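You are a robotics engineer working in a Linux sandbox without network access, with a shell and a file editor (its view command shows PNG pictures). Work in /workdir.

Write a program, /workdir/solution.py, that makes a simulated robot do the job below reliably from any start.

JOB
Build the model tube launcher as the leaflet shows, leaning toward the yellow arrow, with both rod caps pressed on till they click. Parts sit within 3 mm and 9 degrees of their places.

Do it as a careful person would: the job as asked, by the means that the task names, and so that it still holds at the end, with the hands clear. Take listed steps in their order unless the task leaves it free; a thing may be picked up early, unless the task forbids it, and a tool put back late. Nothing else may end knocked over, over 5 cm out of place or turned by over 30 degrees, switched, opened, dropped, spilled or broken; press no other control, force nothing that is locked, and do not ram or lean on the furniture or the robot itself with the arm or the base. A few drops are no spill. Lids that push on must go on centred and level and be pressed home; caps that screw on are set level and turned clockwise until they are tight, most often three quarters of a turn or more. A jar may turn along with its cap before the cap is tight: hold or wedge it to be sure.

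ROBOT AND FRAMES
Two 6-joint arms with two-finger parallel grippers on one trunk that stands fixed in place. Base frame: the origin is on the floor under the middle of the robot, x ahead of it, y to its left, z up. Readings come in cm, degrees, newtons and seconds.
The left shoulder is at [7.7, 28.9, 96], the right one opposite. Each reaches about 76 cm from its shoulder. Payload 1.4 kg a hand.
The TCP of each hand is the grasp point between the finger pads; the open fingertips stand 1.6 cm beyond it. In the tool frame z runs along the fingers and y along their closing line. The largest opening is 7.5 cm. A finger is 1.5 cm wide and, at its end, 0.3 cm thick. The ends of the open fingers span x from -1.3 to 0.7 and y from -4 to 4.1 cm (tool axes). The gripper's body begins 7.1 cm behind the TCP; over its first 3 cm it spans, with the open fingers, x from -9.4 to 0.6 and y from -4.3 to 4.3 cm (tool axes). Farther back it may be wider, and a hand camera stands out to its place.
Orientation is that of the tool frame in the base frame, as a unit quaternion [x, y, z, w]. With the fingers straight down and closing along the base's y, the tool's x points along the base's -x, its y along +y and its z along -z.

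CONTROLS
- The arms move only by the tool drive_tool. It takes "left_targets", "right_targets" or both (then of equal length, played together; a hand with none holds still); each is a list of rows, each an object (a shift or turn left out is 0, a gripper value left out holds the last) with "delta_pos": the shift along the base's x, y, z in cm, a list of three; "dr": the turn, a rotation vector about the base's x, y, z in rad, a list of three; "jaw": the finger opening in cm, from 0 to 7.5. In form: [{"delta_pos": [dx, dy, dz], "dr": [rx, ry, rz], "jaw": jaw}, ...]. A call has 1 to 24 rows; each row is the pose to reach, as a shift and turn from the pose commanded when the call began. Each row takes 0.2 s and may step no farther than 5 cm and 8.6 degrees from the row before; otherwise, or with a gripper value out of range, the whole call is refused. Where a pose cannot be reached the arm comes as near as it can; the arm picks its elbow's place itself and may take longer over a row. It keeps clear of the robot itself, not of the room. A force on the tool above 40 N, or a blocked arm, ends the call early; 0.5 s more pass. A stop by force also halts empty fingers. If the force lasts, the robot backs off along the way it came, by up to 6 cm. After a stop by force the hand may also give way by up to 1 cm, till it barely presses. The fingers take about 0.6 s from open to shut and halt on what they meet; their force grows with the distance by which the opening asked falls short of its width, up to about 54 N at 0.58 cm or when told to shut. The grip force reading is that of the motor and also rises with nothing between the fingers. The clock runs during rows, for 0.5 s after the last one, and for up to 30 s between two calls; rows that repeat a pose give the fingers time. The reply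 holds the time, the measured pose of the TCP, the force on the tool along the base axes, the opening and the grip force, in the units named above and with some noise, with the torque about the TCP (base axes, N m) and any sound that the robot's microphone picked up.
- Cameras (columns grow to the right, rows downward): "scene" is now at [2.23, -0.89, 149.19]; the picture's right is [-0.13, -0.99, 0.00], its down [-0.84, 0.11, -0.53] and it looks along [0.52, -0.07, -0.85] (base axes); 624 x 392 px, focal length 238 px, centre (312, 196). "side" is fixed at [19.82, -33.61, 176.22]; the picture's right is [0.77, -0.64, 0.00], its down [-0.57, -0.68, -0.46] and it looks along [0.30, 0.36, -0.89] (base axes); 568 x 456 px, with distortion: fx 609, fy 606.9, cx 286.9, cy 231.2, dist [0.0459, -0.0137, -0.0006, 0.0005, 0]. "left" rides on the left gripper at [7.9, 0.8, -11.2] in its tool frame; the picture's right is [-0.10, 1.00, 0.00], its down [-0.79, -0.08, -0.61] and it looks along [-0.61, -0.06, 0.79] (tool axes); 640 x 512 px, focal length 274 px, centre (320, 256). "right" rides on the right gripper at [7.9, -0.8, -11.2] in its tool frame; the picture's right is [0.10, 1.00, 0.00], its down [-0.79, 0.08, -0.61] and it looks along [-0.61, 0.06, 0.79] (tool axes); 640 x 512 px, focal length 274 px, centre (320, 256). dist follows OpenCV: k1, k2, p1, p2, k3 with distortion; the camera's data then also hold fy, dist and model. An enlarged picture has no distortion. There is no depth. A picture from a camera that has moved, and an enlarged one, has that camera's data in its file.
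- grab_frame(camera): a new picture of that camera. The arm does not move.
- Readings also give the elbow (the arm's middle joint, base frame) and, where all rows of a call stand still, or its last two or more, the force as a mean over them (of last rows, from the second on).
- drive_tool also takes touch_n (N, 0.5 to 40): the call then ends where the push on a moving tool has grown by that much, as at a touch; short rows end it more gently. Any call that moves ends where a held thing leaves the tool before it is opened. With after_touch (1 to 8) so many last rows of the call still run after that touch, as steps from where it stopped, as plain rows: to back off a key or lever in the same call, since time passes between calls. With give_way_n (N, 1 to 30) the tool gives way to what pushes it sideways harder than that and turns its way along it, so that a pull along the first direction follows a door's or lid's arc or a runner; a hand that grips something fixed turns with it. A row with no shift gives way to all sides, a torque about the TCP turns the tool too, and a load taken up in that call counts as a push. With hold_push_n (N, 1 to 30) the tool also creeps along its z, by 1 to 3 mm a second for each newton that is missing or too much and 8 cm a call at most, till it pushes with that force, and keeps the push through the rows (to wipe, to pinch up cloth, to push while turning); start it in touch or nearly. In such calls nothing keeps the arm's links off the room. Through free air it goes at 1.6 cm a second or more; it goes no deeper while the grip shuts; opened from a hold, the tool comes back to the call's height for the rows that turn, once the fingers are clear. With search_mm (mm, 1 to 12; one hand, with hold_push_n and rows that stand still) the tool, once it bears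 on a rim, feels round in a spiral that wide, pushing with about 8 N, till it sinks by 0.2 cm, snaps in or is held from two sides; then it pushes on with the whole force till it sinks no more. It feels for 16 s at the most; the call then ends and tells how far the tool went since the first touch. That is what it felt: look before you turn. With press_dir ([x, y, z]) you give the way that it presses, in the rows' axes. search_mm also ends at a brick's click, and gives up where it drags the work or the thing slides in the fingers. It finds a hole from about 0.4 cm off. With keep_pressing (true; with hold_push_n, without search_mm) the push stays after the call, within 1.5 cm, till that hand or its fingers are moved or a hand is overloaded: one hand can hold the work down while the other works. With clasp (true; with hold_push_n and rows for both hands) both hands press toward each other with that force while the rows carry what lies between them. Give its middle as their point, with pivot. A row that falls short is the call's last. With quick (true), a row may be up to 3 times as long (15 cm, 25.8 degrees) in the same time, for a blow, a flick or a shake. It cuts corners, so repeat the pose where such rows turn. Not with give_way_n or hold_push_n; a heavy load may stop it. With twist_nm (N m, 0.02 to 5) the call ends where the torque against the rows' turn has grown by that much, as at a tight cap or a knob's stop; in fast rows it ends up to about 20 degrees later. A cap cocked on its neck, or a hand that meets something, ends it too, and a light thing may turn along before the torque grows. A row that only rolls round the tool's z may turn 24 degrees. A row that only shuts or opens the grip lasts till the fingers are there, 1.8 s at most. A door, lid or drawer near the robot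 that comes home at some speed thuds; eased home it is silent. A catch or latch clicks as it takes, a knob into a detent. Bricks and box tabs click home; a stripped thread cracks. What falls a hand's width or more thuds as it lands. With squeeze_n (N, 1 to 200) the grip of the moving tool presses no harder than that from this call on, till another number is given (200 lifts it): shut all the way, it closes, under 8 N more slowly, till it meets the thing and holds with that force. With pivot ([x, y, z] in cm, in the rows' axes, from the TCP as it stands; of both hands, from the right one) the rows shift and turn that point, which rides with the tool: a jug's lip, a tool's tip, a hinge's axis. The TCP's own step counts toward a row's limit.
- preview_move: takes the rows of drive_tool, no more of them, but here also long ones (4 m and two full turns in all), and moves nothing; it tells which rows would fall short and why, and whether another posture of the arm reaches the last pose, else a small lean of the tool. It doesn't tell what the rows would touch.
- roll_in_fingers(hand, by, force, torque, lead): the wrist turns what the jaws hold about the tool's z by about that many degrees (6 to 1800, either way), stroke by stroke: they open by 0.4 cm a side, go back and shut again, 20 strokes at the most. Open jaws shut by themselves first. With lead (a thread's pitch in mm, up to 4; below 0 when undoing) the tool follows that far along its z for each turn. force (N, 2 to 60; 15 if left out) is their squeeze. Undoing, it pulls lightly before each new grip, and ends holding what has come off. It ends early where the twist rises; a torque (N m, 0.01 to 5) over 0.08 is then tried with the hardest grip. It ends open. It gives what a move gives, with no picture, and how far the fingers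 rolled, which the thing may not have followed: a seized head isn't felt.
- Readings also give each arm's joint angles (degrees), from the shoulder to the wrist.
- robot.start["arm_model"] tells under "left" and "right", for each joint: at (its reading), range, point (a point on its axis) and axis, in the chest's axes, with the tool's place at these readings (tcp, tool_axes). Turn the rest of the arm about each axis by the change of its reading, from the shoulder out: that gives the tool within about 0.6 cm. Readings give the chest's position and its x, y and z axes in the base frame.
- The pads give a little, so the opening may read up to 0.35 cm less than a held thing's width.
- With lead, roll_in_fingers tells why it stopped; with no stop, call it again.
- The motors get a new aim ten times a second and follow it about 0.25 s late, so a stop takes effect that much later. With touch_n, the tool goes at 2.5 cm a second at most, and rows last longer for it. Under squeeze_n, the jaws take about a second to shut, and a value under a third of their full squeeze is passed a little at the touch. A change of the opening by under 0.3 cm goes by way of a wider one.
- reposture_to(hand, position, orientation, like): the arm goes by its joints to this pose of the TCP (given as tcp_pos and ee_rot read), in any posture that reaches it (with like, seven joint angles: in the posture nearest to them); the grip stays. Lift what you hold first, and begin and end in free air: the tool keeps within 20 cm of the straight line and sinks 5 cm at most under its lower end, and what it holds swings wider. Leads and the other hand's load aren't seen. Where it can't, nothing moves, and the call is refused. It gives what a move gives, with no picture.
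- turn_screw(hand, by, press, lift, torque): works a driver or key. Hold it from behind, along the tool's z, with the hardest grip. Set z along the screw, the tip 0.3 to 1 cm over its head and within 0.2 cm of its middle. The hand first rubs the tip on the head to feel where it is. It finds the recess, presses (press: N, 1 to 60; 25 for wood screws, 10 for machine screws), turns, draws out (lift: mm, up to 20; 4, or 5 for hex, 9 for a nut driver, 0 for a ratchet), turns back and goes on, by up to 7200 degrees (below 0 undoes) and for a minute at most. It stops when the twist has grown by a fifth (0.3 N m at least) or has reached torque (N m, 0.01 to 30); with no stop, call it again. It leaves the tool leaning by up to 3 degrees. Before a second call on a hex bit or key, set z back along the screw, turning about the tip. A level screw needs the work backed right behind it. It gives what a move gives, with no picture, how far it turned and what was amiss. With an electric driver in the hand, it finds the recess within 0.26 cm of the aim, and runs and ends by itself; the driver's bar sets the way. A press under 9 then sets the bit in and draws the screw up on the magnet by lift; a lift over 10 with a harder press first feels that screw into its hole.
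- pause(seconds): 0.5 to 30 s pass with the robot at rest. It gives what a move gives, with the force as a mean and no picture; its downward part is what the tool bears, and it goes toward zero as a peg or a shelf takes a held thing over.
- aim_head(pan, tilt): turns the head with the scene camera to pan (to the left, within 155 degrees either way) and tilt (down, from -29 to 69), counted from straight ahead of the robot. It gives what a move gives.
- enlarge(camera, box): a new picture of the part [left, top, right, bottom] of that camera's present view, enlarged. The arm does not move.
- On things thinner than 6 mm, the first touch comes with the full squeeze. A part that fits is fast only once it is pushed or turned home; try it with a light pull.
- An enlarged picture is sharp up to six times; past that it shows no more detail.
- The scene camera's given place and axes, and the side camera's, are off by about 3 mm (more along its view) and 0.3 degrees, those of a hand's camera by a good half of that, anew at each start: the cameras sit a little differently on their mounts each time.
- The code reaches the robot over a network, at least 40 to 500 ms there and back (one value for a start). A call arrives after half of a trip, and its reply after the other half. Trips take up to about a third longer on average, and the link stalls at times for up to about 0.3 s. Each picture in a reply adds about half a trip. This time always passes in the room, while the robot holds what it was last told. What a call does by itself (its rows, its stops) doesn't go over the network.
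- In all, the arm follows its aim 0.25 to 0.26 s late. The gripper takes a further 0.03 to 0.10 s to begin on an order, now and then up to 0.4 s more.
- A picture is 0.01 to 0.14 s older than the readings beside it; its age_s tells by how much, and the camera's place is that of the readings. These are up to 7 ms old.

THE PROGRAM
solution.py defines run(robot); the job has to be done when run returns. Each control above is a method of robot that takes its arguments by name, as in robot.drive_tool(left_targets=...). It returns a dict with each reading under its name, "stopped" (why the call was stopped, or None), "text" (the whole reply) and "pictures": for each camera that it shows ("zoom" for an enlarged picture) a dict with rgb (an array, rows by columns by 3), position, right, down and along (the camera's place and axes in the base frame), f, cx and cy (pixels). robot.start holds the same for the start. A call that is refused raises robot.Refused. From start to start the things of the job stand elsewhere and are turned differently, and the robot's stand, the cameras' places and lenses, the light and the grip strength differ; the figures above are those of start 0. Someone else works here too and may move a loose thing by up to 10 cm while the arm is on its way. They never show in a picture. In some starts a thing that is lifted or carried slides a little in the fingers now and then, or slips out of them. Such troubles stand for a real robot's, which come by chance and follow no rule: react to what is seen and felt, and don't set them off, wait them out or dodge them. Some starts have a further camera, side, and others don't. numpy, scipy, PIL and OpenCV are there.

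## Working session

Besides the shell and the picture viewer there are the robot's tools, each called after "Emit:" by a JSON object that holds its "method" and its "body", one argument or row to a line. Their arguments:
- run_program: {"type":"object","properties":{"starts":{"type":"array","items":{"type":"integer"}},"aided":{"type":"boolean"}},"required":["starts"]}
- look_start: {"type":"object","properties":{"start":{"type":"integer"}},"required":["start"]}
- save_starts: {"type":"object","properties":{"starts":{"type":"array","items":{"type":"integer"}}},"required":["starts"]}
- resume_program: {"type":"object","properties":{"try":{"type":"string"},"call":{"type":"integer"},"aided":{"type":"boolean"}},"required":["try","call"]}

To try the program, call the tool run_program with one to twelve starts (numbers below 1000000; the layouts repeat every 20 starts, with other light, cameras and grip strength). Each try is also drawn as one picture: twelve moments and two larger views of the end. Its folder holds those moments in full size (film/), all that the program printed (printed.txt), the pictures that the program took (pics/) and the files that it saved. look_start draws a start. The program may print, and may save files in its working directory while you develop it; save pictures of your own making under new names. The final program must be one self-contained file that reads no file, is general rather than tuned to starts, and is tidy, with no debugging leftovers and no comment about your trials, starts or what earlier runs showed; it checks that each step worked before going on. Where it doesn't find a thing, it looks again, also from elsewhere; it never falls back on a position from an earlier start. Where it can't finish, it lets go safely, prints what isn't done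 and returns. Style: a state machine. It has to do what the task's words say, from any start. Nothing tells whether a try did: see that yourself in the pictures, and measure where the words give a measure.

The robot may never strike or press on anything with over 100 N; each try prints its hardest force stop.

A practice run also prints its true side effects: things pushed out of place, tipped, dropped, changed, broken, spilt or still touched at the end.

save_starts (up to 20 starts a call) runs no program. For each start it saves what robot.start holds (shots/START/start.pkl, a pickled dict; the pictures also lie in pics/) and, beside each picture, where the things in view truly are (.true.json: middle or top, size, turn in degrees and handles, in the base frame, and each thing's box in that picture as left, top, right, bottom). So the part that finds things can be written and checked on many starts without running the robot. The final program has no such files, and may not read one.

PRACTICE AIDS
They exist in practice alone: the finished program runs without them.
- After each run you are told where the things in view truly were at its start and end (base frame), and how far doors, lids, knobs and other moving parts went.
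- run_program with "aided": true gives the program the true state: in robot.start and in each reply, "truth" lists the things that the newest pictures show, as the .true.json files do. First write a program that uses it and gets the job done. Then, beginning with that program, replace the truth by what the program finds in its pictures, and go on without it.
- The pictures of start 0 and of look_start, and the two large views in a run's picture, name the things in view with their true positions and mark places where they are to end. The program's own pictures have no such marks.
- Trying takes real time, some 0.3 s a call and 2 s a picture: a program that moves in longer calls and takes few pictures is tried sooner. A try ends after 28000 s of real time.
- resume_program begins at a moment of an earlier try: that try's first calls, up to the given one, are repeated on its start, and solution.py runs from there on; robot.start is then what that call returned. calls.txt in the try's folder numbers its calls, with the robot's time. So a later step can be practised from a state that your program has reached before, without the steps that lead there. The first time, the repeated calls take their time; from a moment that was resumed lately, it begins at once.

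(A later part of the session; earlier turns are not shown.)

Emit:
{"method": "run_program", "body": {
  "starts": [57,58,59,60,61,62,63,64,65,66]
}}

```text
start 57: the program ran to its end; ended at 833 s after 406 calls; force stops 0; side effects: none; picture: runs/039_start57/film.png
truly, at the start (base frame, cm): launcher cradle middle [59.6, 22.0, 78.4], turned -90.0 degrees; breech plate middle [51.9, 22.0, 75.5], turned -90.0 degrees; spacer middle [44.0, -10.0, 76.1], turned -90.0 degrees; spacer middle [44.0, -15.5, 76.1], turned -90.0 degrees; guide plate middle [43.1, 22.0, 75.3], turned -90.0 degrees; red launch tube middle [58.0, -12.0, 80.3], turned -90.0 degrees; blue launch tube middle [58.0, -21.6, 80.3], turned -90.0 degrees; red launch tube middle [58.0, -16.8, 80.3], turned -90.0 degrees; blue launch tube middle [52.0, -16.8, 80.3], turned -90.0 degrees; red launch tube middle [52.0, -12.0, 80.3], turned -90.0 degrees; blue launch tube middle [52.0, -21.6, 80.3], turned -90.0 degrees; rod cap middle [44.0, -21.0, 75.6], turned -90.0 degrees; rod cap middle [44.0, -26.5, 75.6], turned -90.0 degrees; teal t-shirt middle [44.8, -40.5, 76.2], its own corners (two of the hem, then the upper outer ends) [[49.9, -38.2, 74.3], [44.4, -41.1, 74.2], [41.6, -34.3, 74.1], [49.2, -52.0, 74.1]], the middle of its top edge [40.3, -44.0, 74.2], 22% lying open; launcher mount middle [48.5, 3.0, 77.7], turned -90.0 degrees; launcher board middle [51.5, 3.0, 75.5], turned -90.0 degrees
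truly, at the end (base frame, cm): launcher cradle middle [47.7, 3.0, 82.9], turned -89.0 degrees; breech plate middle [48.3, 3.0, 82.3], turned -90.0 degrees; spacer middle [47.3, 8.6, 84.1], turned -87.0 degrees; spacer middle [47.5, -2.6, 84.1], turned -91.0 degrees; guide plate middle [46.6, 3.0, 85.8], turned -89.0 degrees; red launch tube middle [47.5, 0.0, 87.3], turned -90.0 degrees; blue launch tube middle [44.8, 0.0, 86.1], turned -90.0 degrees; red launch tube middle [44.7, 2.9, 86.1], turned -90.0 degrees; blue launch tube middle [47.4, 3.0, 87.3], turned -90.0 degrees; red launch tube middle [47.4, 6.0, 87.3], turned -90.0 degrees; blue launch tube middle [44.7, 6.0, 86.1], turned -89.0 degrees; rod cap middle [46.0, 8.6, 87.1], turned -97.0 degrees; rod cap middle [46.2, -2.6, 87.1], turned -158.0 degrees; orange t-shirt middle [46.7, 46.5, 76.5], its own corners (two of the hem, then the upper outer ends) [[45.2, 42.7, 74.2], [50.2, 46.7, 77.9], [57.4, 48.7, 75.8], [36.2, 41.3, 74.1]], the middle of its top edge [52.0, 58.4, 74.5], 22% lying open; teal t-shirt middle [44.8, -40.5, 76.2], its own corners (two of the hem, then the upper outer ends) [[49.9, -38.2, 74.3], [44.4, -41.1, 74.2], [41.6, -34.3, 74.1], [49.2, -52.0, 74.1]], the middle of its top edge [40.3, -44.0, 74.2], 22% lying open
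Trouble: the left arm stopped: stopped in row 7 (left hand): the held thing left the tool; the commanded pose is now the measured one
Trouble: the cradle is not in its place
Trouble: the right arm stopped: stopped in row 1 (right hand): the held thing left the tool; the commanded pose is now the measured one
Trouble: the rod cap is not in its place
Trouble: the rod cap is not where it was
Done. The cradle is 0.4 degrees off the arrow.

start 58: the program ran to its end; ended at 849 s after 381 calls; force stops 0; side effects: none; picture: runs/039_start58/film.png
truly, at the start (base frame, cm): launcher cradle middle [59.6, 22.0, 78.4], turned -90.0 degrees; breech plate middle [51.9, 22.0, 75.5], turned -90.0 degrees; spacer middle [44.0, -10.0, 76.1], turned -90.0 degrees; spacer middle [44.0, -15.5, 76.1], turned -90.0 degrees; guide plate middle [43.1, 22.0, 75.3], turned -90.0 degrees; red launch tube middle [58.0, -12.0, 80.3], turned -90.0 degrees; blue launch tube middle [58.0, -21.6, 80.3], turned -90.0 degrees; red launch tube middle [58.0, -16.8, 80.3], turned -90.0 degrees; blue launch tube middle [52.0, -16.8, 80.3], turned -90.0 degrees; red launch tube middle [52.0, -12.0, 80.3], turned -90.0 degrees; blue launch tube middle [52.0, -21.6, 80.3], turned -90.0 degrees; rod cap middle [44.0, -21.0, 75.6], turned -90.0 degrees; rod cap middle [44.0, -26.5, 75.6], turned -90.0 degrees; launcher mount middle [48.5, 3.0, 77.7], turned -90.0 degrees; teal t-shirt middle [44.8, -40.5, 76.2], its own corners (two of the hem, then the upper outer ends) [[49.9, -38.2, 74.3], [44.4, -41.1, 74.2], [41.6, -34.3, 74.1], [49.2, -52.0, 74.1]], the middle of its top edge [40.3, -44.0, 74.2], 22% lying open; launcher board middle [51.5, 3.0, 75.5], turned -90.0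 degrees
truly, at the end (base frame, cm): launcher cradle middle [47.7, 3.0, 82.9], turned -90.0 degrees; breech plate middle [48.2, 3.0, 82.3], turned -90.0 degrees; spacer middle [47.3, 8.6, 84.1], turned -91.0 degrees; spacer middle [47.4, -2.6, 84.1], turned -89.0 degrees; guide plate middle [46.6, 2.9, 85.8], turned -90.0 degrees; red launch tube middle [47.4, -0.1, 87.3], turned -90.0 degrees; blue launch tube middle [44.7, -0.1, 86.1], turned -91.0 degrees; red launch tube middle [44.7, 2.9, 86.1], turned -90.0 degrees; blue launch tube middle [47.4, 2.9, 87.3], turned -90.0 degrees; red launch tube middle [47.3, 5.9, 87.3], turned -90.0 degrees; blue launch tube middle [44.6, 5.9, 86.1], turned -90.0 degrees; rod cap middle [46.0, 8.6, 87.1], turned -89.0 degrees; rod cap middle [46.1, -2.6, 87.1], turned -90.0 degrees; teal t-shirt middle [44.8, -40.5, 76.2], its own corners (two of the hem, then the upper outer ends) [[49.9, -38.2, 74.3], [44.4, -41.1, 74.2], [41.6, -34.3, 74.1], [49.2, -52.0, 74.1]], the middle of its top edge [40.3, -44.0, 74.2], 22% lying open; orange t-shirt middle [46.7, 46.5, 76.5], its own corners (two of the hem, then the upper outer ends) [[45.2, 42.7, 74.2], [50.2, 46.7, 77.9], [57.4, 48.7, 75.8], [36.2, 41.3, 74.1]], the middle of its top edge [52.0, 58.4, 74.5], 22% lying open
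Done. The cradle is 0.4 degrees off the arrow.

start 59: the program ran to its end; ended at 818 s after 371 calls; force stops 0; side effects: none; picture: runs/039_start59/film.png
truly, at the start (base frame, cm): launcher cradle middle [59.6, 22.0, 78.4], turned -90.0 degrees; breech plate middle [51.9, 22.0, 75.5], turned -90.0 degrees; spacer middle [44.0, -10.0, 76.1], turned -90.0 degrees; spacer middle [44.0, -15.5, 76.1], turned -90.0 degrees; guide plate middle [43.1, 22.0, 75.3], turned -90.0 degrees; red launch tube middle [58.0, -12.0, 80.3], turned -90.0 degrees; blue launch tube middle [58.0, -21.6, 80.3], turned -90.0 degrees; red launch tube middle [58.0, -16.8, 80.3], turned -90.0 degrees; blue launch tube middle [52.0, -16.8, 80.3], turned -90.0 degrees; red launch tube middle [52.0, -12.0, 80.3], turned -90.0 degrees; blue launch tube middle [52.0, -21.6, 80.3], turned -90.0 degrees; rod cap middle [44.0, -21.0, 75.6], turned -90.0 degrees; rod cap middle [44.0, -26.5, 75.6], turned -90.0 degrees; launcher mount middle [48.5, 3.0, 77.7], turned -90.0 degrees; teal t-shirt middle [44.8, -40.5, 76.2], its own corners (two of the hem, then the upper outer ends) [[49.9, -38.2, 74.3], [44.4, -41.1, 74.2], [41.6, -34.3, 74.1], [49.2, -52.0, 74.1]], the middle of its top edge [40.3, -44.0, 74.2], 22% lying open; launcher board middle [51.5, 3.0, 75.5], turned -90.0 degrees
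truly, at the end (base frame, cm): launcher cradle middle [47.7, 3.0, 82.9], turned -90.0 degrees; breech plate middle [48.2, 3.0, 82.3], turned -90.0 degrees; spacer middle [47.4, 8.6, 84.1], turned -90.0 degrees; spacer middle [47.3, -2.5, 84.1], turned -93.0 degrees; guide plate middle [46.6, 3.0, 85.8], turned -90.0 degrees; red launch tube middle [47.4, 0.0, 87.3], turned -90.0 degrees; blue launch tube middle [44.7, 0.1, 86.1], turned -91.0 degrees; red launch tube middle [44.7, 3.1, 86.1], turned -90.0 degrees; blue launch tube middle [47.4, 3.0, 87.3], turned -90.0 degrees; red launch tube middle [47.4, 6.0, 87.3], turned -90.0 degrees; blue launch tube middle [44.7, 6.0, 86.1], turned -90.0 degrees; rod cap middle [46.1, 8.7, 87.1], turned -90.0 degrees; rod cap middle [46.0, -2.5, 87.1], turned -90.0 degrees; teal t-shirt middle [44.8, -40.5, 76.2], its own corners (two of the hem, then the upper outer ends) [[49.9, -38.2, 74.3], [44.4, -41.1, 74.2], [41.6, -34.3, 74.1], [49.2, -52.0, 74.1]], the middle of its top edge [40.3, -44.0, 74.2], 22% lying open; orange t-shirt middle [46.7, 46.5, 76.5], its own corners (two of the hem, then the upper outer ends) [[45.2, 42.7, 74.2], [50.2, 46.7, 77.9], [57.4, 48.7, 75.8], [36.2, 41.3, 74.1]], the middle of its top edge [52.0, 58.4, 74.5], 22% lying open
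Done. The cradle is 0.4 degrees off the arrow.

start 60: the program ran to its end; ended at 681 s after 363 calls; force stops 0; side effects: none; picture: runs/039_start60/film.png
truly, at the start (base frame, cm): launcher cradle middle [59.6, 22.0, 78.4], turned -90.0 degrees; breech plate middle [51.9, 22.0, 75.5], turned -90.0 degrees; spacer middle [44.0, -10.0, 76.1], turned -90.0 degrees; spacer middle [44.0, -15.5, 76.1], turned -90.0 degrees; guide plate middle [43.1, 22.0, 75.3], turned -90.0 degrees; red launch tube middle [58.0, -12.0, 80.3], turned -90.0 degrees; blue launch tube middle [58.0, -21.6, 80.3], turned -90.0 degrees; red launch tube middle [58.0, -16.8, 80.3], turned -90.0 degrees; blue launch tube middle [52.0, -16.8, 80.3], turned -90.0 degrees; red launch tube middle [52.0, -12.0, 80.3], turned -90.0 degrees; blue launch tube middle [52.0, -21.6, 80.3], turned -90.0 degrees; rod cap middle [44.0, -21.0, 75.6], turned -90.0 degrees; rod cap middle [44.0, -26.5, 75.6], turned -90.0 degrees; teal t-shirt middle [44.8, -40.5, 76.2], its own corners (two of the hem, then the upper outer ends) [[49.9, -38.2, 74.3], [44.4, -41.1, 74.2], [41.6, -34.3, 74.1], [49.2, -52.0, 74.1]], the middle of its top edge [40.3, -44.0, 74.2], 22% lying open; launcher mount middle [48.5, 3.0, 77.7], turned -90.0 degrees; launcher board middle [51.5, 3.0, 75.5], turned -90.0 degrees
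truly, at the end (base frame, cm): launcher cradle middle [47.7, 3.0, 82.9], turned -90.0 degrees; breech plate middle [48.2, 3.0, 82.3], turned -90.0 degrees; spacer middle [47.3, 8.6, 84.1], turned -89.0 degrees; spacer middle [47.3, -2.6, 84.1], turned -89.0 degrees; guide plate middle [46.6, 3.0, 85.7], turned -90.0 degrees; red launch tube middle [47.4, 0.0, 87.3], turned -90.0 degrees; blue launch tube middle [44.7, 0.0, 86.1], turned -90.0 degrees; red launch tube middle [44.7, 3.0, 86.1], turned -90.0 degrees; blue launch tube middle [47.4, 3.0, 87.3], turned -90.0 degrees; red launch tube middle [47.4, 6.0, 87.3], turned -90.0 degrees; blue launch tube middle [44.7, 6.0, 86.1], turned -90.0 degrees; rod cap middle [46.0, 8.6, 87.1], turned -90.0 degrees; rod cap middle [46.0, -2.6, 87.1], turned -90.0 degrees; teal t-shirt middle [44.8, -40.5, 76.2], its own corners (two of the hem, then the upper outer ends) [[49.9, -38.2, 74.3], [44.4, -41.1, 74.2], [41.6, -34.3, 74.1], [49.2, -52.0, 74.1]], the middle of its top edge [40.3, -44.0, 74.2], 22% lying open; orange t-shirt middle [46.7, 46.5, 76.5], its own corners (two of the hem, then the upper outer ends) [[45.2, 42.7, 74.2], [50.2, 46.7, 77.9], [57.4, 48.7, 75.8], [36.2, 41.3, 74.1]], the middle of its top edge [52.0, 58.4, 74.5], 22% lying open
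Done. The cradle is 0.2 degrees off the arrow.

start 61: the program ran to its end; ended at 680 s after 350 calls; force stops 0; side effects: none; picture: runs/039_start61/film.png
truly, at the start (base frame, cm): launcher cradle middle [59.6, 22.0, 78.4], turned -90.0 degrees; breech plate middle [51.9, 22.0, 75.5], turned -90.0 degrees; spacer middle [44.0, -10.0, 76.1], turned -90.0 degrees; spacer middle [44.0, -15.5, 76.1], turned -90.0 degrees; guide plate middle [43.1, 22.0, 75.3], turned -90.0 degrees; red launch tube middle [58.0, -12.0, 80.3], turned -90.0 degrees; blue launch tube middle [58.0, -21.6, 80.3], turned -90.0 degrees; red launch tube middle [58.0, -16.8, 80.3], turned -90.0 degrees; blue launch tube middle [52.0, -16.8, 80.3], turned -90.0 degrees; red launch tube middle [52.0, -12.0, 80.3], turned -90.0 degrees; blue launch tube middle [52.0, -21.6, 80.3], turned -90.0 degrees; rod cap middle [44.0, -21.0, 75.6], turned -90.0 degrees; rod cap middle [44.0, -26.5, 75.6], turned -90.0 degrees; teal t-shirt middle [44.8, -40.5, 76.2], its own corners (two of the hem, then the upper outer ends) [[49.9, -38.2, 74.3], [44.4, -41.1, 74.2], [41.6, -34.3, 74.1], [49.2, -52.0, 74.1]], the middle of its top edge [40.3, -44.0, 74.2], 22% lying open; launcher mount middle [48.5, 3.0, 77.7], turned -90.0 degrees; launcher board middle [51.5, 3.0, 75.5], turned -90.0 degrees
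truly, at the end (base frame, cm): launcher cradle middle [47.7, 3.1, 82.9], turned -90.0 degrees; breech plate middle [48.2, 3.0, 82.3], turned -90.0 degrees; spacer middle [47.3, 8.7, 84.1], turned -92.0 degrees; spacer middle [47.4, -2.6, 84.1], turned -89.0 degrees; guide plate middle [46.6, 3.0, 85.7], turned -90.0 degrees; red launch tube middle [47.4, 0.0, 87.3], turned -90.0 degrees; blue launch tube middle [44.7, 0.1, 86.1], turned -91.0 degrees; red launch tube middle [44.7, 3.0, 86.1], turned -90.0 degrees; blue launch tube middle [47.4, 3.0, 87.3], turned -90.0 degrees; red launch tube middle [47.4, 6.1, 87.3], turned -90.0 degrees; blue launch tube middle [44.6, 6.1, 86.1], turned -90.0 degrees; rod cap middle [46.0, 8.6, 87.1], turned -89.0 degrees; rod cap middle [46.1, -2.6, 87.1], turned -92.0 degrees; teal t-shirt middle [44.8, -40.5, 76.2], its own corners (two of the hem, then the upper outer ends) [[49.9, -38.2, 74.3], [44.4, -41.1, 74.2], [41.6, -34.3, 74.1], [49.2, -52.0, 74.1]], the middle of its top edge [40.3, -44.0, 74.2], 22% lying open; orange t-shirt middle [46.7, 46.5, 76.5], its own corners (two of the hem, then the upper outer ends) [[45.2, 42.7, 74.2], [50.2, 46.7, 77.9], [57.4, 48.7, 75.8], [36.2, 41.3, 74.1]], the middle of its top edge [52.0, 58.4, 74.5], 22% lying open
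Done. The cradle is 0.0 degrees off the arrow.

start 62: the program ran to its end; ended at 736 s after 379 calls; force stops 0; side effects: none; picture: runs/039_start62/film.png
truly, at the start (base frame, cm): launcher cradle middle [59.6, 22.0, 78.4], turned -90.0 degrees; breech plate middle [51.9, 22.0, 75.5], turned -90.0 degrees; spacer middle [44.0, -10.0, 76.1], turned -90.0 degrees; spacer middle [44.0, -15.5, 76.1], turned -90.0 degrees; guide plate middle [43.1, 22.0, 75.3], turned -90.0 degrees; red launch tube middle [58.0, -12.0, 80.3], turned -90.0 degrees; blue launch tube middle [58.0, -21.6, 80.3], turned -90.0 degrees; red launch tube middle [58.0, -16.8, 80.3], turned -90.0 degrees; blue launch tube middle [52.0, -16.8, 80.3], turned -90.0 degrees; red launch tube middle [52.0, -12.0, 80.3], turned -90.0 degrees; blue launch tube middle [52.0, -21.6, 80.3], turned -90.0 degrees; rod cap middle [44.0, -21.0, 75.6], turned -90.0 degrees; rod cap middle [44.0, -26.5, 75.6], turned -90.0 degrees; teal t-shirt middle [44.8, -40.5, 76.2], its own corners (two of the hem, then the upper outer ends) [[49.9, -38.2, 74.3], [44.4, -41.1, 74.2], [41.6, -34.3, 74.1], [49.2, -52.0, 74.1]], the middle of its top edge [40.3, -44.0, 74.2], 22% lying open; launcher mount middle [48.5, 3.0, 77.7], turned -90.0 degrees; launcher board middle [51.5, 3.0, 75.5], turned -90.0 degrees
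truly, at the end (base frame, cm): launcher cradle middle [47.7, 3.0, 82.9], turned -91.0 degrees; breech plate middle [48.2, 3.0, 82.3], turned -91.0 degrees; spacer middle [47.4, 8.6, 84.1], turned -92.0 degrees; spacer middle [47.2, -2.6, 84.1], turned -94.0 degrees; guide plate middle [46.6, 3.0, 85.7], turned -91.0 degrees; red launch tube middle [47.3, 0.0, 87.3], turned -91.0 degrees; blue launch tube middle [44.6, 0.0, 86.1], turned -91.0 degrees; red launch tube middle [44.7, 3.0, 86.1], turned -91.0 degrees; blue launch tube middle [47.4, 2.9, 87.3], turned -91.0 degrees; red launch tube middle [47.4, 6.0, 87.3], turned -91.0 degrees; blue launch tube middle [44.7, 6.0, 86.1], turned -92.0 degrees; rod cap middle [46.1, 8.6, 87.1], turned -91.0 degrees; rod cap middle [45.9, -2.6, 87.1], turned -91.0 degrees; teal t-shirt middle [44.8, -40.5, 76.2], its own corners (two of the hem, then the upper outer ends) [[49.9, -38.2, 74.3], [44.4, -41.1, 74.2], [41.6, -34.3, 74.1], [49.2, -52.0, 74.1]], the middle of its top edge [40.3, -44.0, 74.2], 22% lying open; orange t-shirt middle [46.7, 46.5, 76.5], its own corners (two of the hem, then the upper outer ends) [[45.2, 42.7, 74.2], [50.2, 46.7, 77.9], [57.4, 48.7, 75.8], [36.2, 41.3, 74.1]], the middle of its top edge [52.0, 58.4, 74.5], 22% lying open
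Done. The cradle is 0.7 degrees off the arrow.

start 63: the program ran to its end; ended at 758 s after 351 calls; force stops 0; side effects: none; picture: runs/039_start63/film.png
truly, at the start (base frame, cm): launcher cradle middle [59.6, 22.0, 78.4], turned -90.0 degrees; breech plate middle [51.9, 22.0, 75.5], turned -90.0 degrees; spacer middle [44.0, -10.0, 76.1], turned -90.0 degrees; spacer middle [44.0, -15.5, 76.1], turned -90.0 degrees; guide plate middle [43.1, 22.0, 75.3], turned -90.0 degrees; red launch tube middle [58.0, -12.0, 80.3], turned -90.0 degrees; blue launch tube middle [58.0, -21.6, 80.3], turned -90.0 degrees; red launch tube middle [58.0, -16.8, 80.3], turned -90.0 degrees; blue launch tube middle [52.0, -16.8, 80.3], turned -90.0 degrees; red launch tube middle [52.0, -12.0, 80.3], turned -90.0 degrees; blue launch tube middle [52.0, -21.6, 80.3], turned -90.0 degrees; rod cap middle [44.0, -21.0, 75.6], turned -90.0 degrees; rod cap middle [44.0, -26.5, 75.6], turned -90.0 degrees; teal t-shirt middle [44.8, -40.5, 76.2], its own corners (two of the hem, then the upper outer ends) [[49.9, -38.2, 74.3], [44.4, -41.1, 74.2], [41.6, -34.3, 74.1], [49.2, -52.0, 74.1]], the middle of its top edge [40.3, -44.0, 74.2], 22% lying open; launcher mount middle [48.5, 3.0, 77.7], turned -90.0 degrees; launcher board middle [51.5, 3.0, 75.5], turned -90.0 degrees
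truly, at the end (base frame, cm): launcher cradle middle [47.7, 3.0, 82.9], turned -90.0 degrees; breech plate middle [48.2, 3.0, 82.3], turned -90.0 degrees; spacer middle [47.3, 8.5, 84.1], turned -90.0 degrees; spacer middle [47.4, -2.6, 84.1], turned -90.0 degrees; guide plate middle [46.6, 2.9, 85.7], turned -90.0 degrees; red launch tube middle [47.4, 0.0, 87.3], turned -90.0 degrees; blue launch tube middle [44.7, -0.1, 86.1], turned -89.0 degrees; red launch tube middle [44.7, 2.9, 86.1], turned -90.0 degrees; blue launch tube middle [47.4, 3.0, 87.3], turned -90.0 degrees; red launch tube middle [47.4, 6.0, 87.3], turned -90.0 degrees; blue launch tube middle [44.7, 6.0, 86.1], turned -90.0 degrees; rod cap middle [46.0, 8.5, 87.1], turned -89.0 degrees; rod cap middle [46.1, -2.7, 87.1], turned -88.0 degrees; teal t-shirt middle [44.8, -40.5, 76.2], its own corners (two of the hem, then the upper outer ends) [[49.9, -38.2, 74.3], [44.4, -41.1, 74.2], [41.6, -34.3, 74.1], [49.2, -52.0, 74.1]], the middle of its top edge [40.3, -44.0, 74.2], 22% lying open; orange t-shirt middle [46.7, 46.5, 76.5], its own corners (two of the hem, then the upper outer ends) [[45.2, 42.7, 74.2], [50.2, 46.7, 77.9], [57.4, 48.7, 75.8], [36.2, 41.3, 74.1]], the middle of its top edge [52.0, 58.4, 74.5], 22% lying open
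Done. The cradle is 0.4 degrees off the arrow.

start 64: the program ran to its end; ended at 756 s after 354 calls; force stops 0; side effects: none; picture: runs/039_start64/film.png
truly, at the start (base frame, cm): launcher cradle middle [59.6, 22.0, 78.4], turned -90.0 degrees; breech plate middle [51.9, 22.0, 75.5], turned -90.0 degrees; spacer middle [44.0, -10.0, 76.1], turned -90.0 degrees; spacer middle [44.0, -15.5, 76.1], turned -90.0 degrees; guide plate middle [43.1, 22.0, 75.3], turned -90.0 degrees; red launch tube middle [58.0, -12.0, 80.3], turned -90.0 degrees; blue launch tube middle [58.0, -21.6, 80.3], turned -90.0 degrees; red launch tube middle [58.0, -16.8, 80.3], turned -90.0 degrees; blue launch tube middle [52.0, -16.8, 80.3], turned -90.0 degrees; red launch tube middle [52.0, -12.0, 80.3], turned -90.0 degrees; blue launch tube middle [52.0, -21.6, 80.3], turned -90.0 degrees; rod cap middle [44.0, -21.0, 75.6], turned -90.0 degrees; rod cap middle [44.0, -26.5, 75.6], turned -90.0 degrees; launcher mount middle [48.5, 3.0, 77.7], turned -90.0 degrees; launcher board middle [51.5, 3.0, 75.5], turned -90.0 degrees; teal t-shirt middle [44.8, -40.5, 76.2], its own corners (two of the hem, then the upper outer ends) [[49.9, -38.2, 74.3], [44.4, -41.1, 74.2], [41.6, -34.3, 74.1], [49.2, -52.0, 74.1]], the middle of its top edge [40.3, -44.0, 74.2], 22% lying open
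truly, at the end (base frame, cm): launcher cradle middle [47.7, 3.0, 82.9], turned -89.0 degrees; breech plate middle [48.2, 3.0, 82.3], turned -89.0 degrees; spacer middle [47.2, 8.6, 84.1], turned -92.0 degrees; spacer middle [47.5, -2.6, 84.1], turned -91.0 degrees; guide plate middle [46.6, 3.0, 85.7], turned -89.0 degrees; red launch tube middle [47.5, 0.0, 87.3], turned -89.0 degrees; blue launch tube middle [44.7, 0.0, 86.1], turned -88.0 degrees; red launch tube middle [44.7, 3.0, 86.1], turned -89.0 degrees; blue launch tube middle [47.4, 3.0, 87.3], turned -89.0 degrees; red launch tube middle [47.3, 6.0, 87.3], turned -89.0 degrees; blue launch tube middle [44.6, 6.0, 86.1], turned -89.0 degrees; rod cap middle [45.9, 8.6, 87.1], turned -89.0 degrees; rod cap middle [46.2, -2.6, 87.1], turned -78.0 degrees; teal t-shirt middle [44.8, -40.5, 76.2], its own corners (two of the hem, then the upper outer ends) [[49.9, -38.2, 74.3], [44.4, -41.1, 74.2], [41.6, -34.3, 74.1], [49.2, -52.0, 74.1]], the middle of its top edge [40.3, -44.0, 74.2], 22% lying open; orange t-shirt middle [46.7, 46.5, 76.5], its own corners (two of the hem, then the upper outer ends) [[45.2, 42.7, 74.2], [50.2, 46.7, 77.9], [57.4, 48.7, 75.8], [36.2, 41.3, 74.1]], the middle of its top edge [52.0, 58.4, 74.5], 22% lying open
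Trouble: the rod cap is not where it was
Done. The cradle is 0.9 degrees off the arrow.

start 65: the program ran to its end; ended at 698 s after 367 calls; force stops 0; side effects: none; picture: runs/039_start65/film.png
truly, at the start (base frame, cm): launcher cradle middle [59.6, 22.0, 78.4], turned -90.0 degrees; breech plate middle [51.9, 22.0, 75.5], turned -90.0 degrees; spacer middle [44.0, -10.0, 76.1], turned -90.0 degrees; spacer middle [44.0, -15.5, 76.1], turned -90.0 degrees; guide plate middle [43.1, 22.0, 75.3], turned -90.0 degrees; red launch tube middle [58.0, -12.0, 80.3], turned -90.0 degrees; blue launch tube middle [58.0, -21.6, 80.3], turned -90.0 degrees; red launch tube middle [58.0, -16.8, 80.3], turned -90.0 degrees; blue launch tube middle [52.0, -16.8, 80.3], turned -90.0 degrees; red launch tube middle [52.0, -12.0, 80.3], turned -90.0 degrees; blue launch tube middle [52.0, -21.6, 80.3], turned -90.0 degrees; rod cap middle [44.0, -21.0, 75.6], turned -90.0 degrees; rod cap middle [44.0, -26.5, 75.6], turned -90.0 degrees; teal t-shirt middle [44.8, -40.5, 76.2], its own corners (two of the hem, then the upper outer ends) [[49.9, -38.2, 74.3], [44.4, -41.1, 74.2], [41.6, -34.3, 74.1], [49.2, -52.0, 74.1]], the middle of its top edge [40.3, -44.0, 74.2], 22% lying open; launcher mount middle [48.5, 3.0, 77.7], turned -90.0 degrees; launcher board middle [51.5, 3.0, 75.5], turned -90.0 degrees
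truly, at the end (base frame, cm): launcher cradle middle [47.7, 3.0, 82.9], turned -90.0 degrees; breech plate middle [48.2, 2.9, 82.3], turned -90.0 degrees; spacer middle [47.4, 8.6, 84.1], turned -90.0 degrees; spacer middle [47.3, -2.6, 84.1], turned -90.0 degrees; guide plate middle [46.6, 2.9, 85.7], turned -90.0 degrees; red launch tube middle [47.4, 0.0, 87.3], turned -91.0 degrees; blue launch tube middle [44.7, 0.0, 86.1], turned -92.0 degrees; red launch tube middle [44.7, 3.0, 86.1], turned -91.0 degrees; blue launch tube middle [47.4, 3.0, 87.3], turned -91.0 degrees; red launch tube middle [47.4, 6.0, 87.3], turned -91.0 degrees; blue launch tube middle [44.7, 5.9, 86.1], turned -91.0 degrees; rod cap middle [46.1, 8.6, 87.1], turned -90.0 degrees; rod cap middle [46.0, -2.6, 87.1], turned -90.0 degrees; teal t-shirt middle [44.8, -40.5, 76.2], its own corners (two of the hem, then the upper outer ends) [[49.9, -38.2, 74.3], [44.4, -41.1, 74.2], [41.6, -34.3, 74.1], [49.2, -52.0, 74.1]], the middle of its top edge [40.3, -44.0, 74.2], 22% lying open; orange t-shirt middle [46.7, 46.5, 76.5], its own corners (two of the hem, then the upper outer ends) [[45.2, 42.7, 74.2], [50.2, 46.7, 77.9], [57.4, 48.7, 75.8], [36.2, 41.3, 74.1]], the middle of its top edge [52.0, 58.4, 74.5], 22% lying open
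Done. The cradle is 0.7 degrees off the arrow.

start 66: the program ran to its end; ended at 690 s after 353 calls; force stops 0; side effects: none; picture: runs/039_start66/film.png
truly, at the start (base frame, cm): launcher cradle middle [59.6, 22.0, 78.4], turned -90.0 degrees; breech plate middle [51.9, 22.0, 75.5], turned -90.0 degrees; spacer middle [44.0, -10.0, 76.1], turned -90.0 degrees; spacer middle [44.0, -15.5, 76.1], turned -90.0 degrees; guide plate middle [43.1, 22.0, 75.3], turned -90.0 degrees; red launch tube middle [58.0, -12.0, 80.3], turned -90.0 degrees; blue launch tube middle [58.0, -21.6, 80.3], turned -90.0 degrees; red launch tube middle [58.0, -16.8, 80.3], turned -90.0 degrees; blue launch tube middle [52.0, -16.8, 80.3], turned -90.0 degrees; red launch tube middle [52.0, -12.0, 80.3], turned -90.0 degrees; blue launch tube middle [52.0, -21.6, 80.3], turned -90.0 degrees; rod cap middle [44.0, -21.0, 75.6], turned -90.0 degrees; rod cap middle [44.0, -26.5, 75.6], turned -90.0 degrees; launcher mount middle [48.5, 3.0, 77.7], turned -90.0 degrees; teal t-shirt middle [44.8, -40.5, 76.2], its own corners (two of the hem, then the upper outer ends) [[49.9, -38.2, 74.3], [44.4, -41.1, 74.2], [41.6, -34.3, 74.1], [49.2, -52.0, 74.1]], the middle of its top edge [40.3, -44.0, 74.2], 22% lying open; launcher board middle [51.5, 3.0, 75.5], turned -90.0 degrees
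truly, at the end (base frame, cm): launcher cradle middle [47.7, 3.0, 82.9], turned -90.0 degrees; breech plate middle [48.2, 3.1, 82.3], turned -90.0 degrees; spacer middle [47.3, 8.6, 84.1], turned -86.0 degrees; spacer middle [47.4, -2.5, 84.1], turned -86.0 degrees; guide plate middle [46.6, 3.1, 85.7], turned -90.0 degrees; red launch tube middle [47.4, 0.1, 87.3], turned -90.0 degrees; blue launch tube middle [44.7, 0.1, 86.1], turned -90.0 degrees; red launch tube middle [44.7, 3.1, 86.1], turned -90.0 degrees; blue launch tube middle [47.4, 3.1, 87.3], turned -90.0 degrees; red launch tube middle [47.4, 6.1, 87.3], turned -91.0 degrees; blue launch tube middle [44.7, 6.1, 86.1], turned -90.0 degrees; rod cap middle [46.0, 8.6, 87.1], turned -89.0 degrees; rod cap middle [46.1, -2.6, 87.1], turned -90.0 degrees; teal t-shirt middle [44.8, -40.5, 76.2], its own corners (two of the hem, then the upper outer ends) [[49.9, -38.2, 74.3], [44.4, -41.1, 74.2], [41.6, -34.3, 74.1], [49.2, -52.0, 74.1]], the middle of its top edge [40.3, -44.0, 74.2], 22% lying open; orange t-shirt middle [46.7, 46.5, 76.5], its own corners (two of the hem, then the upper outer ends) [[45.2, 42.7, 74.2], [50.2, 46.7, 77.9], [57.4, 48.7, 75.8], [36.2, 41.3, 74.1]], the middle of its top edge [52.0, 58.4, 74.5], 22% lying open
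Done. The cradle is 0.3 degrees off the arrow.
```

```bash
cd /workdir && md5sum solution.py && ls runs | tail -12 && for s in 57 58 59 60 61 62 63 64 65 66; do echo "== $s"; cat runs/039_start$s/printed.txt | tail -12; done; ls runs/039_start57
```

```text
7c9a1f49bef6dcb6856a67092916d19d  solution.py
037_start56
038_start50
039_start57
039_start58
039_start59
039_start60
039_start61
039_start62
039_start63
039_start64
039_start65
039_start66
== 57
Trouble: the left arm stopped: stopped in row 7 (left hand): the held thing left the tool; the commanded pose is now the measured one
Trouble: the cradle is not in its place
Trouble: the right arm stopped: stopped in row 1 (right hand): the held thing left the tool; the commanded pose is now the measured one
Trouble: the rod cap is not in its place
Trouble: the rod cap is not where it was
Done. The cradle is 0.4 degrees off the arrow.
== 58
Done. The cradle is 0.4 degrees off the arrow.
== 59
Done. The cradle is 0.4 degrees off the arrow.
== 60
Done. The cradle is 0.2 degrees off the arrow.
== 61
Done. The cradle is 0.0 degrees off the arrow.
== 62
Done. The cradle is 0.7 degrees off the arrow.
== 63
Done. The cradle is 0.4 degrees off the arrow.
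== 64
Trouble: the rod cap is not where it was
Done. The cradle is 0.9 degrees off the arrow.
== 65
Done. The cradle is 0.7 degrees off the arrow.
== 66
Done. The cradle is 0.3 degrees off the arrow.
calls.txt
film
film.png
pics
printed.txt
solution.py
```

View /workdir/runs/039_start57/film.png

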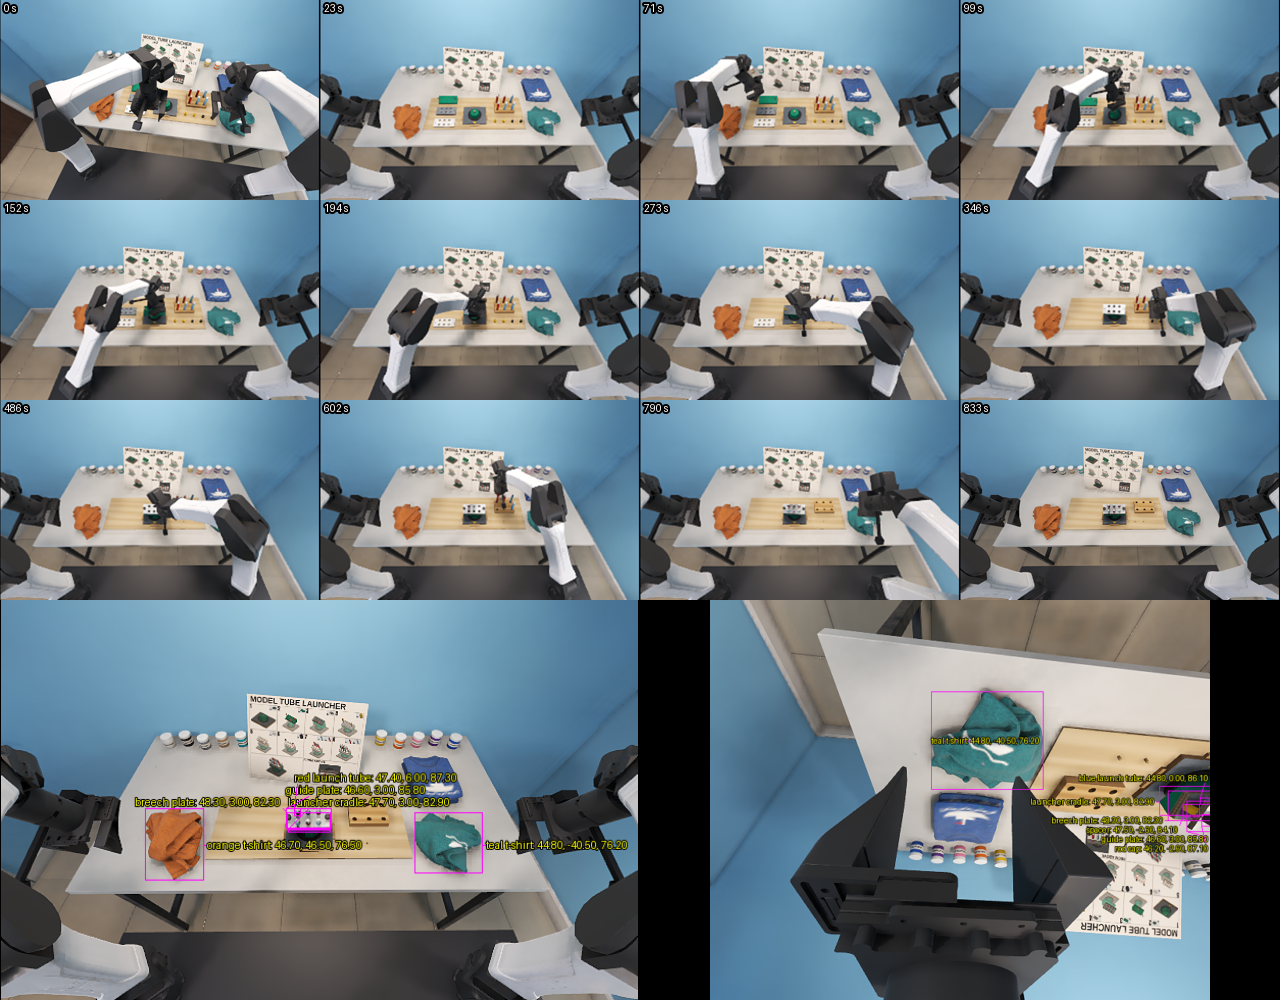

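View /workdir/runs/039_start64/film.png

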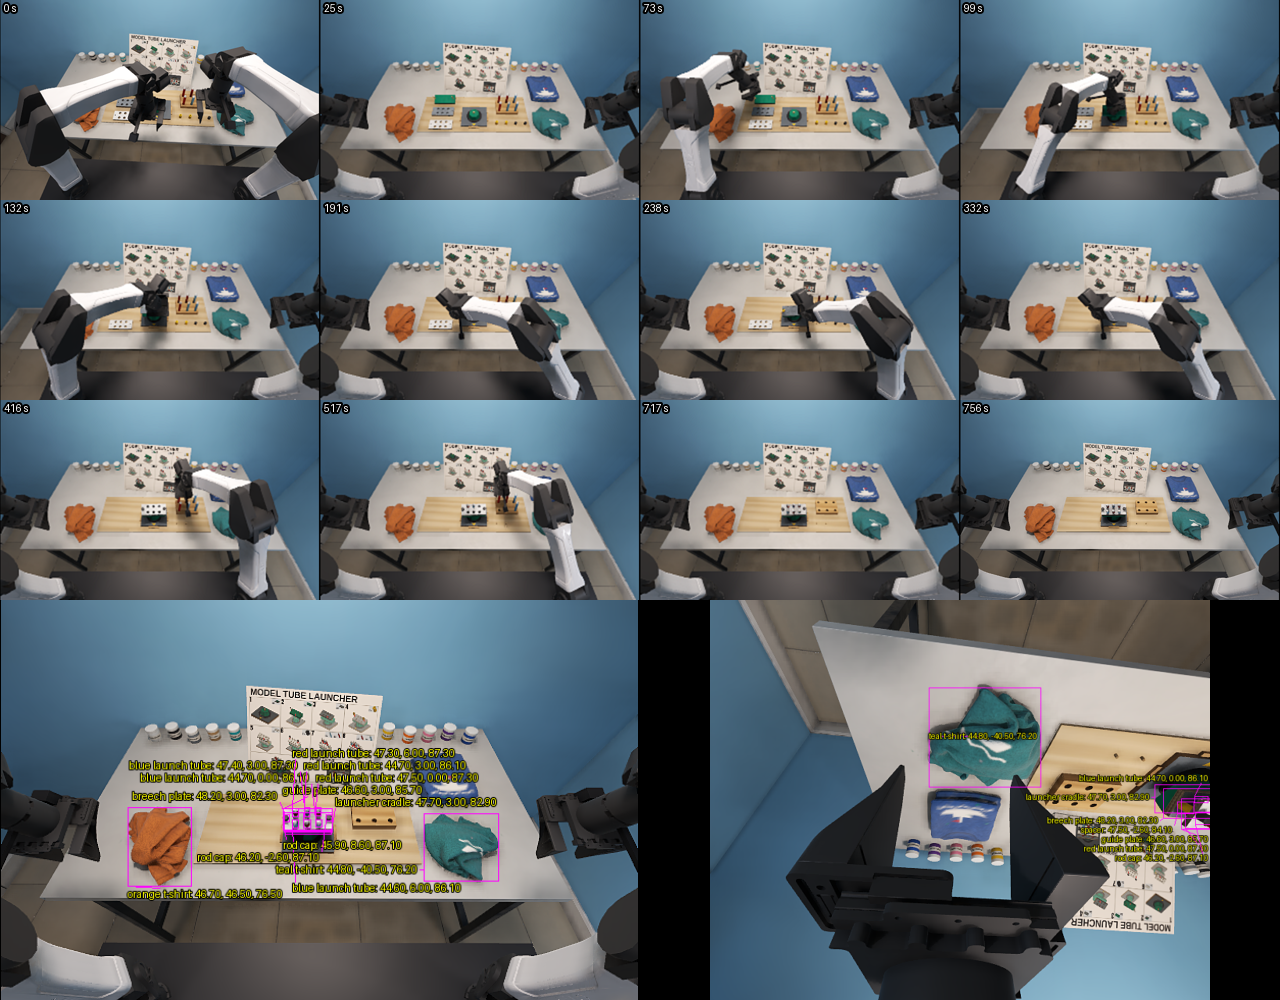

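```bash
cd /workdir && for s in 57 58 59 60 61 62 63 64 65 66; do md5sum runs/039_start$s/solution.py; done | cut -c1-32 | sort | uniq -c; grep -n -i "click" runs/039_start57/calls.txt | head
```

```text
     10 7c9a1f49bef6dcb6856a67092916d19d
```

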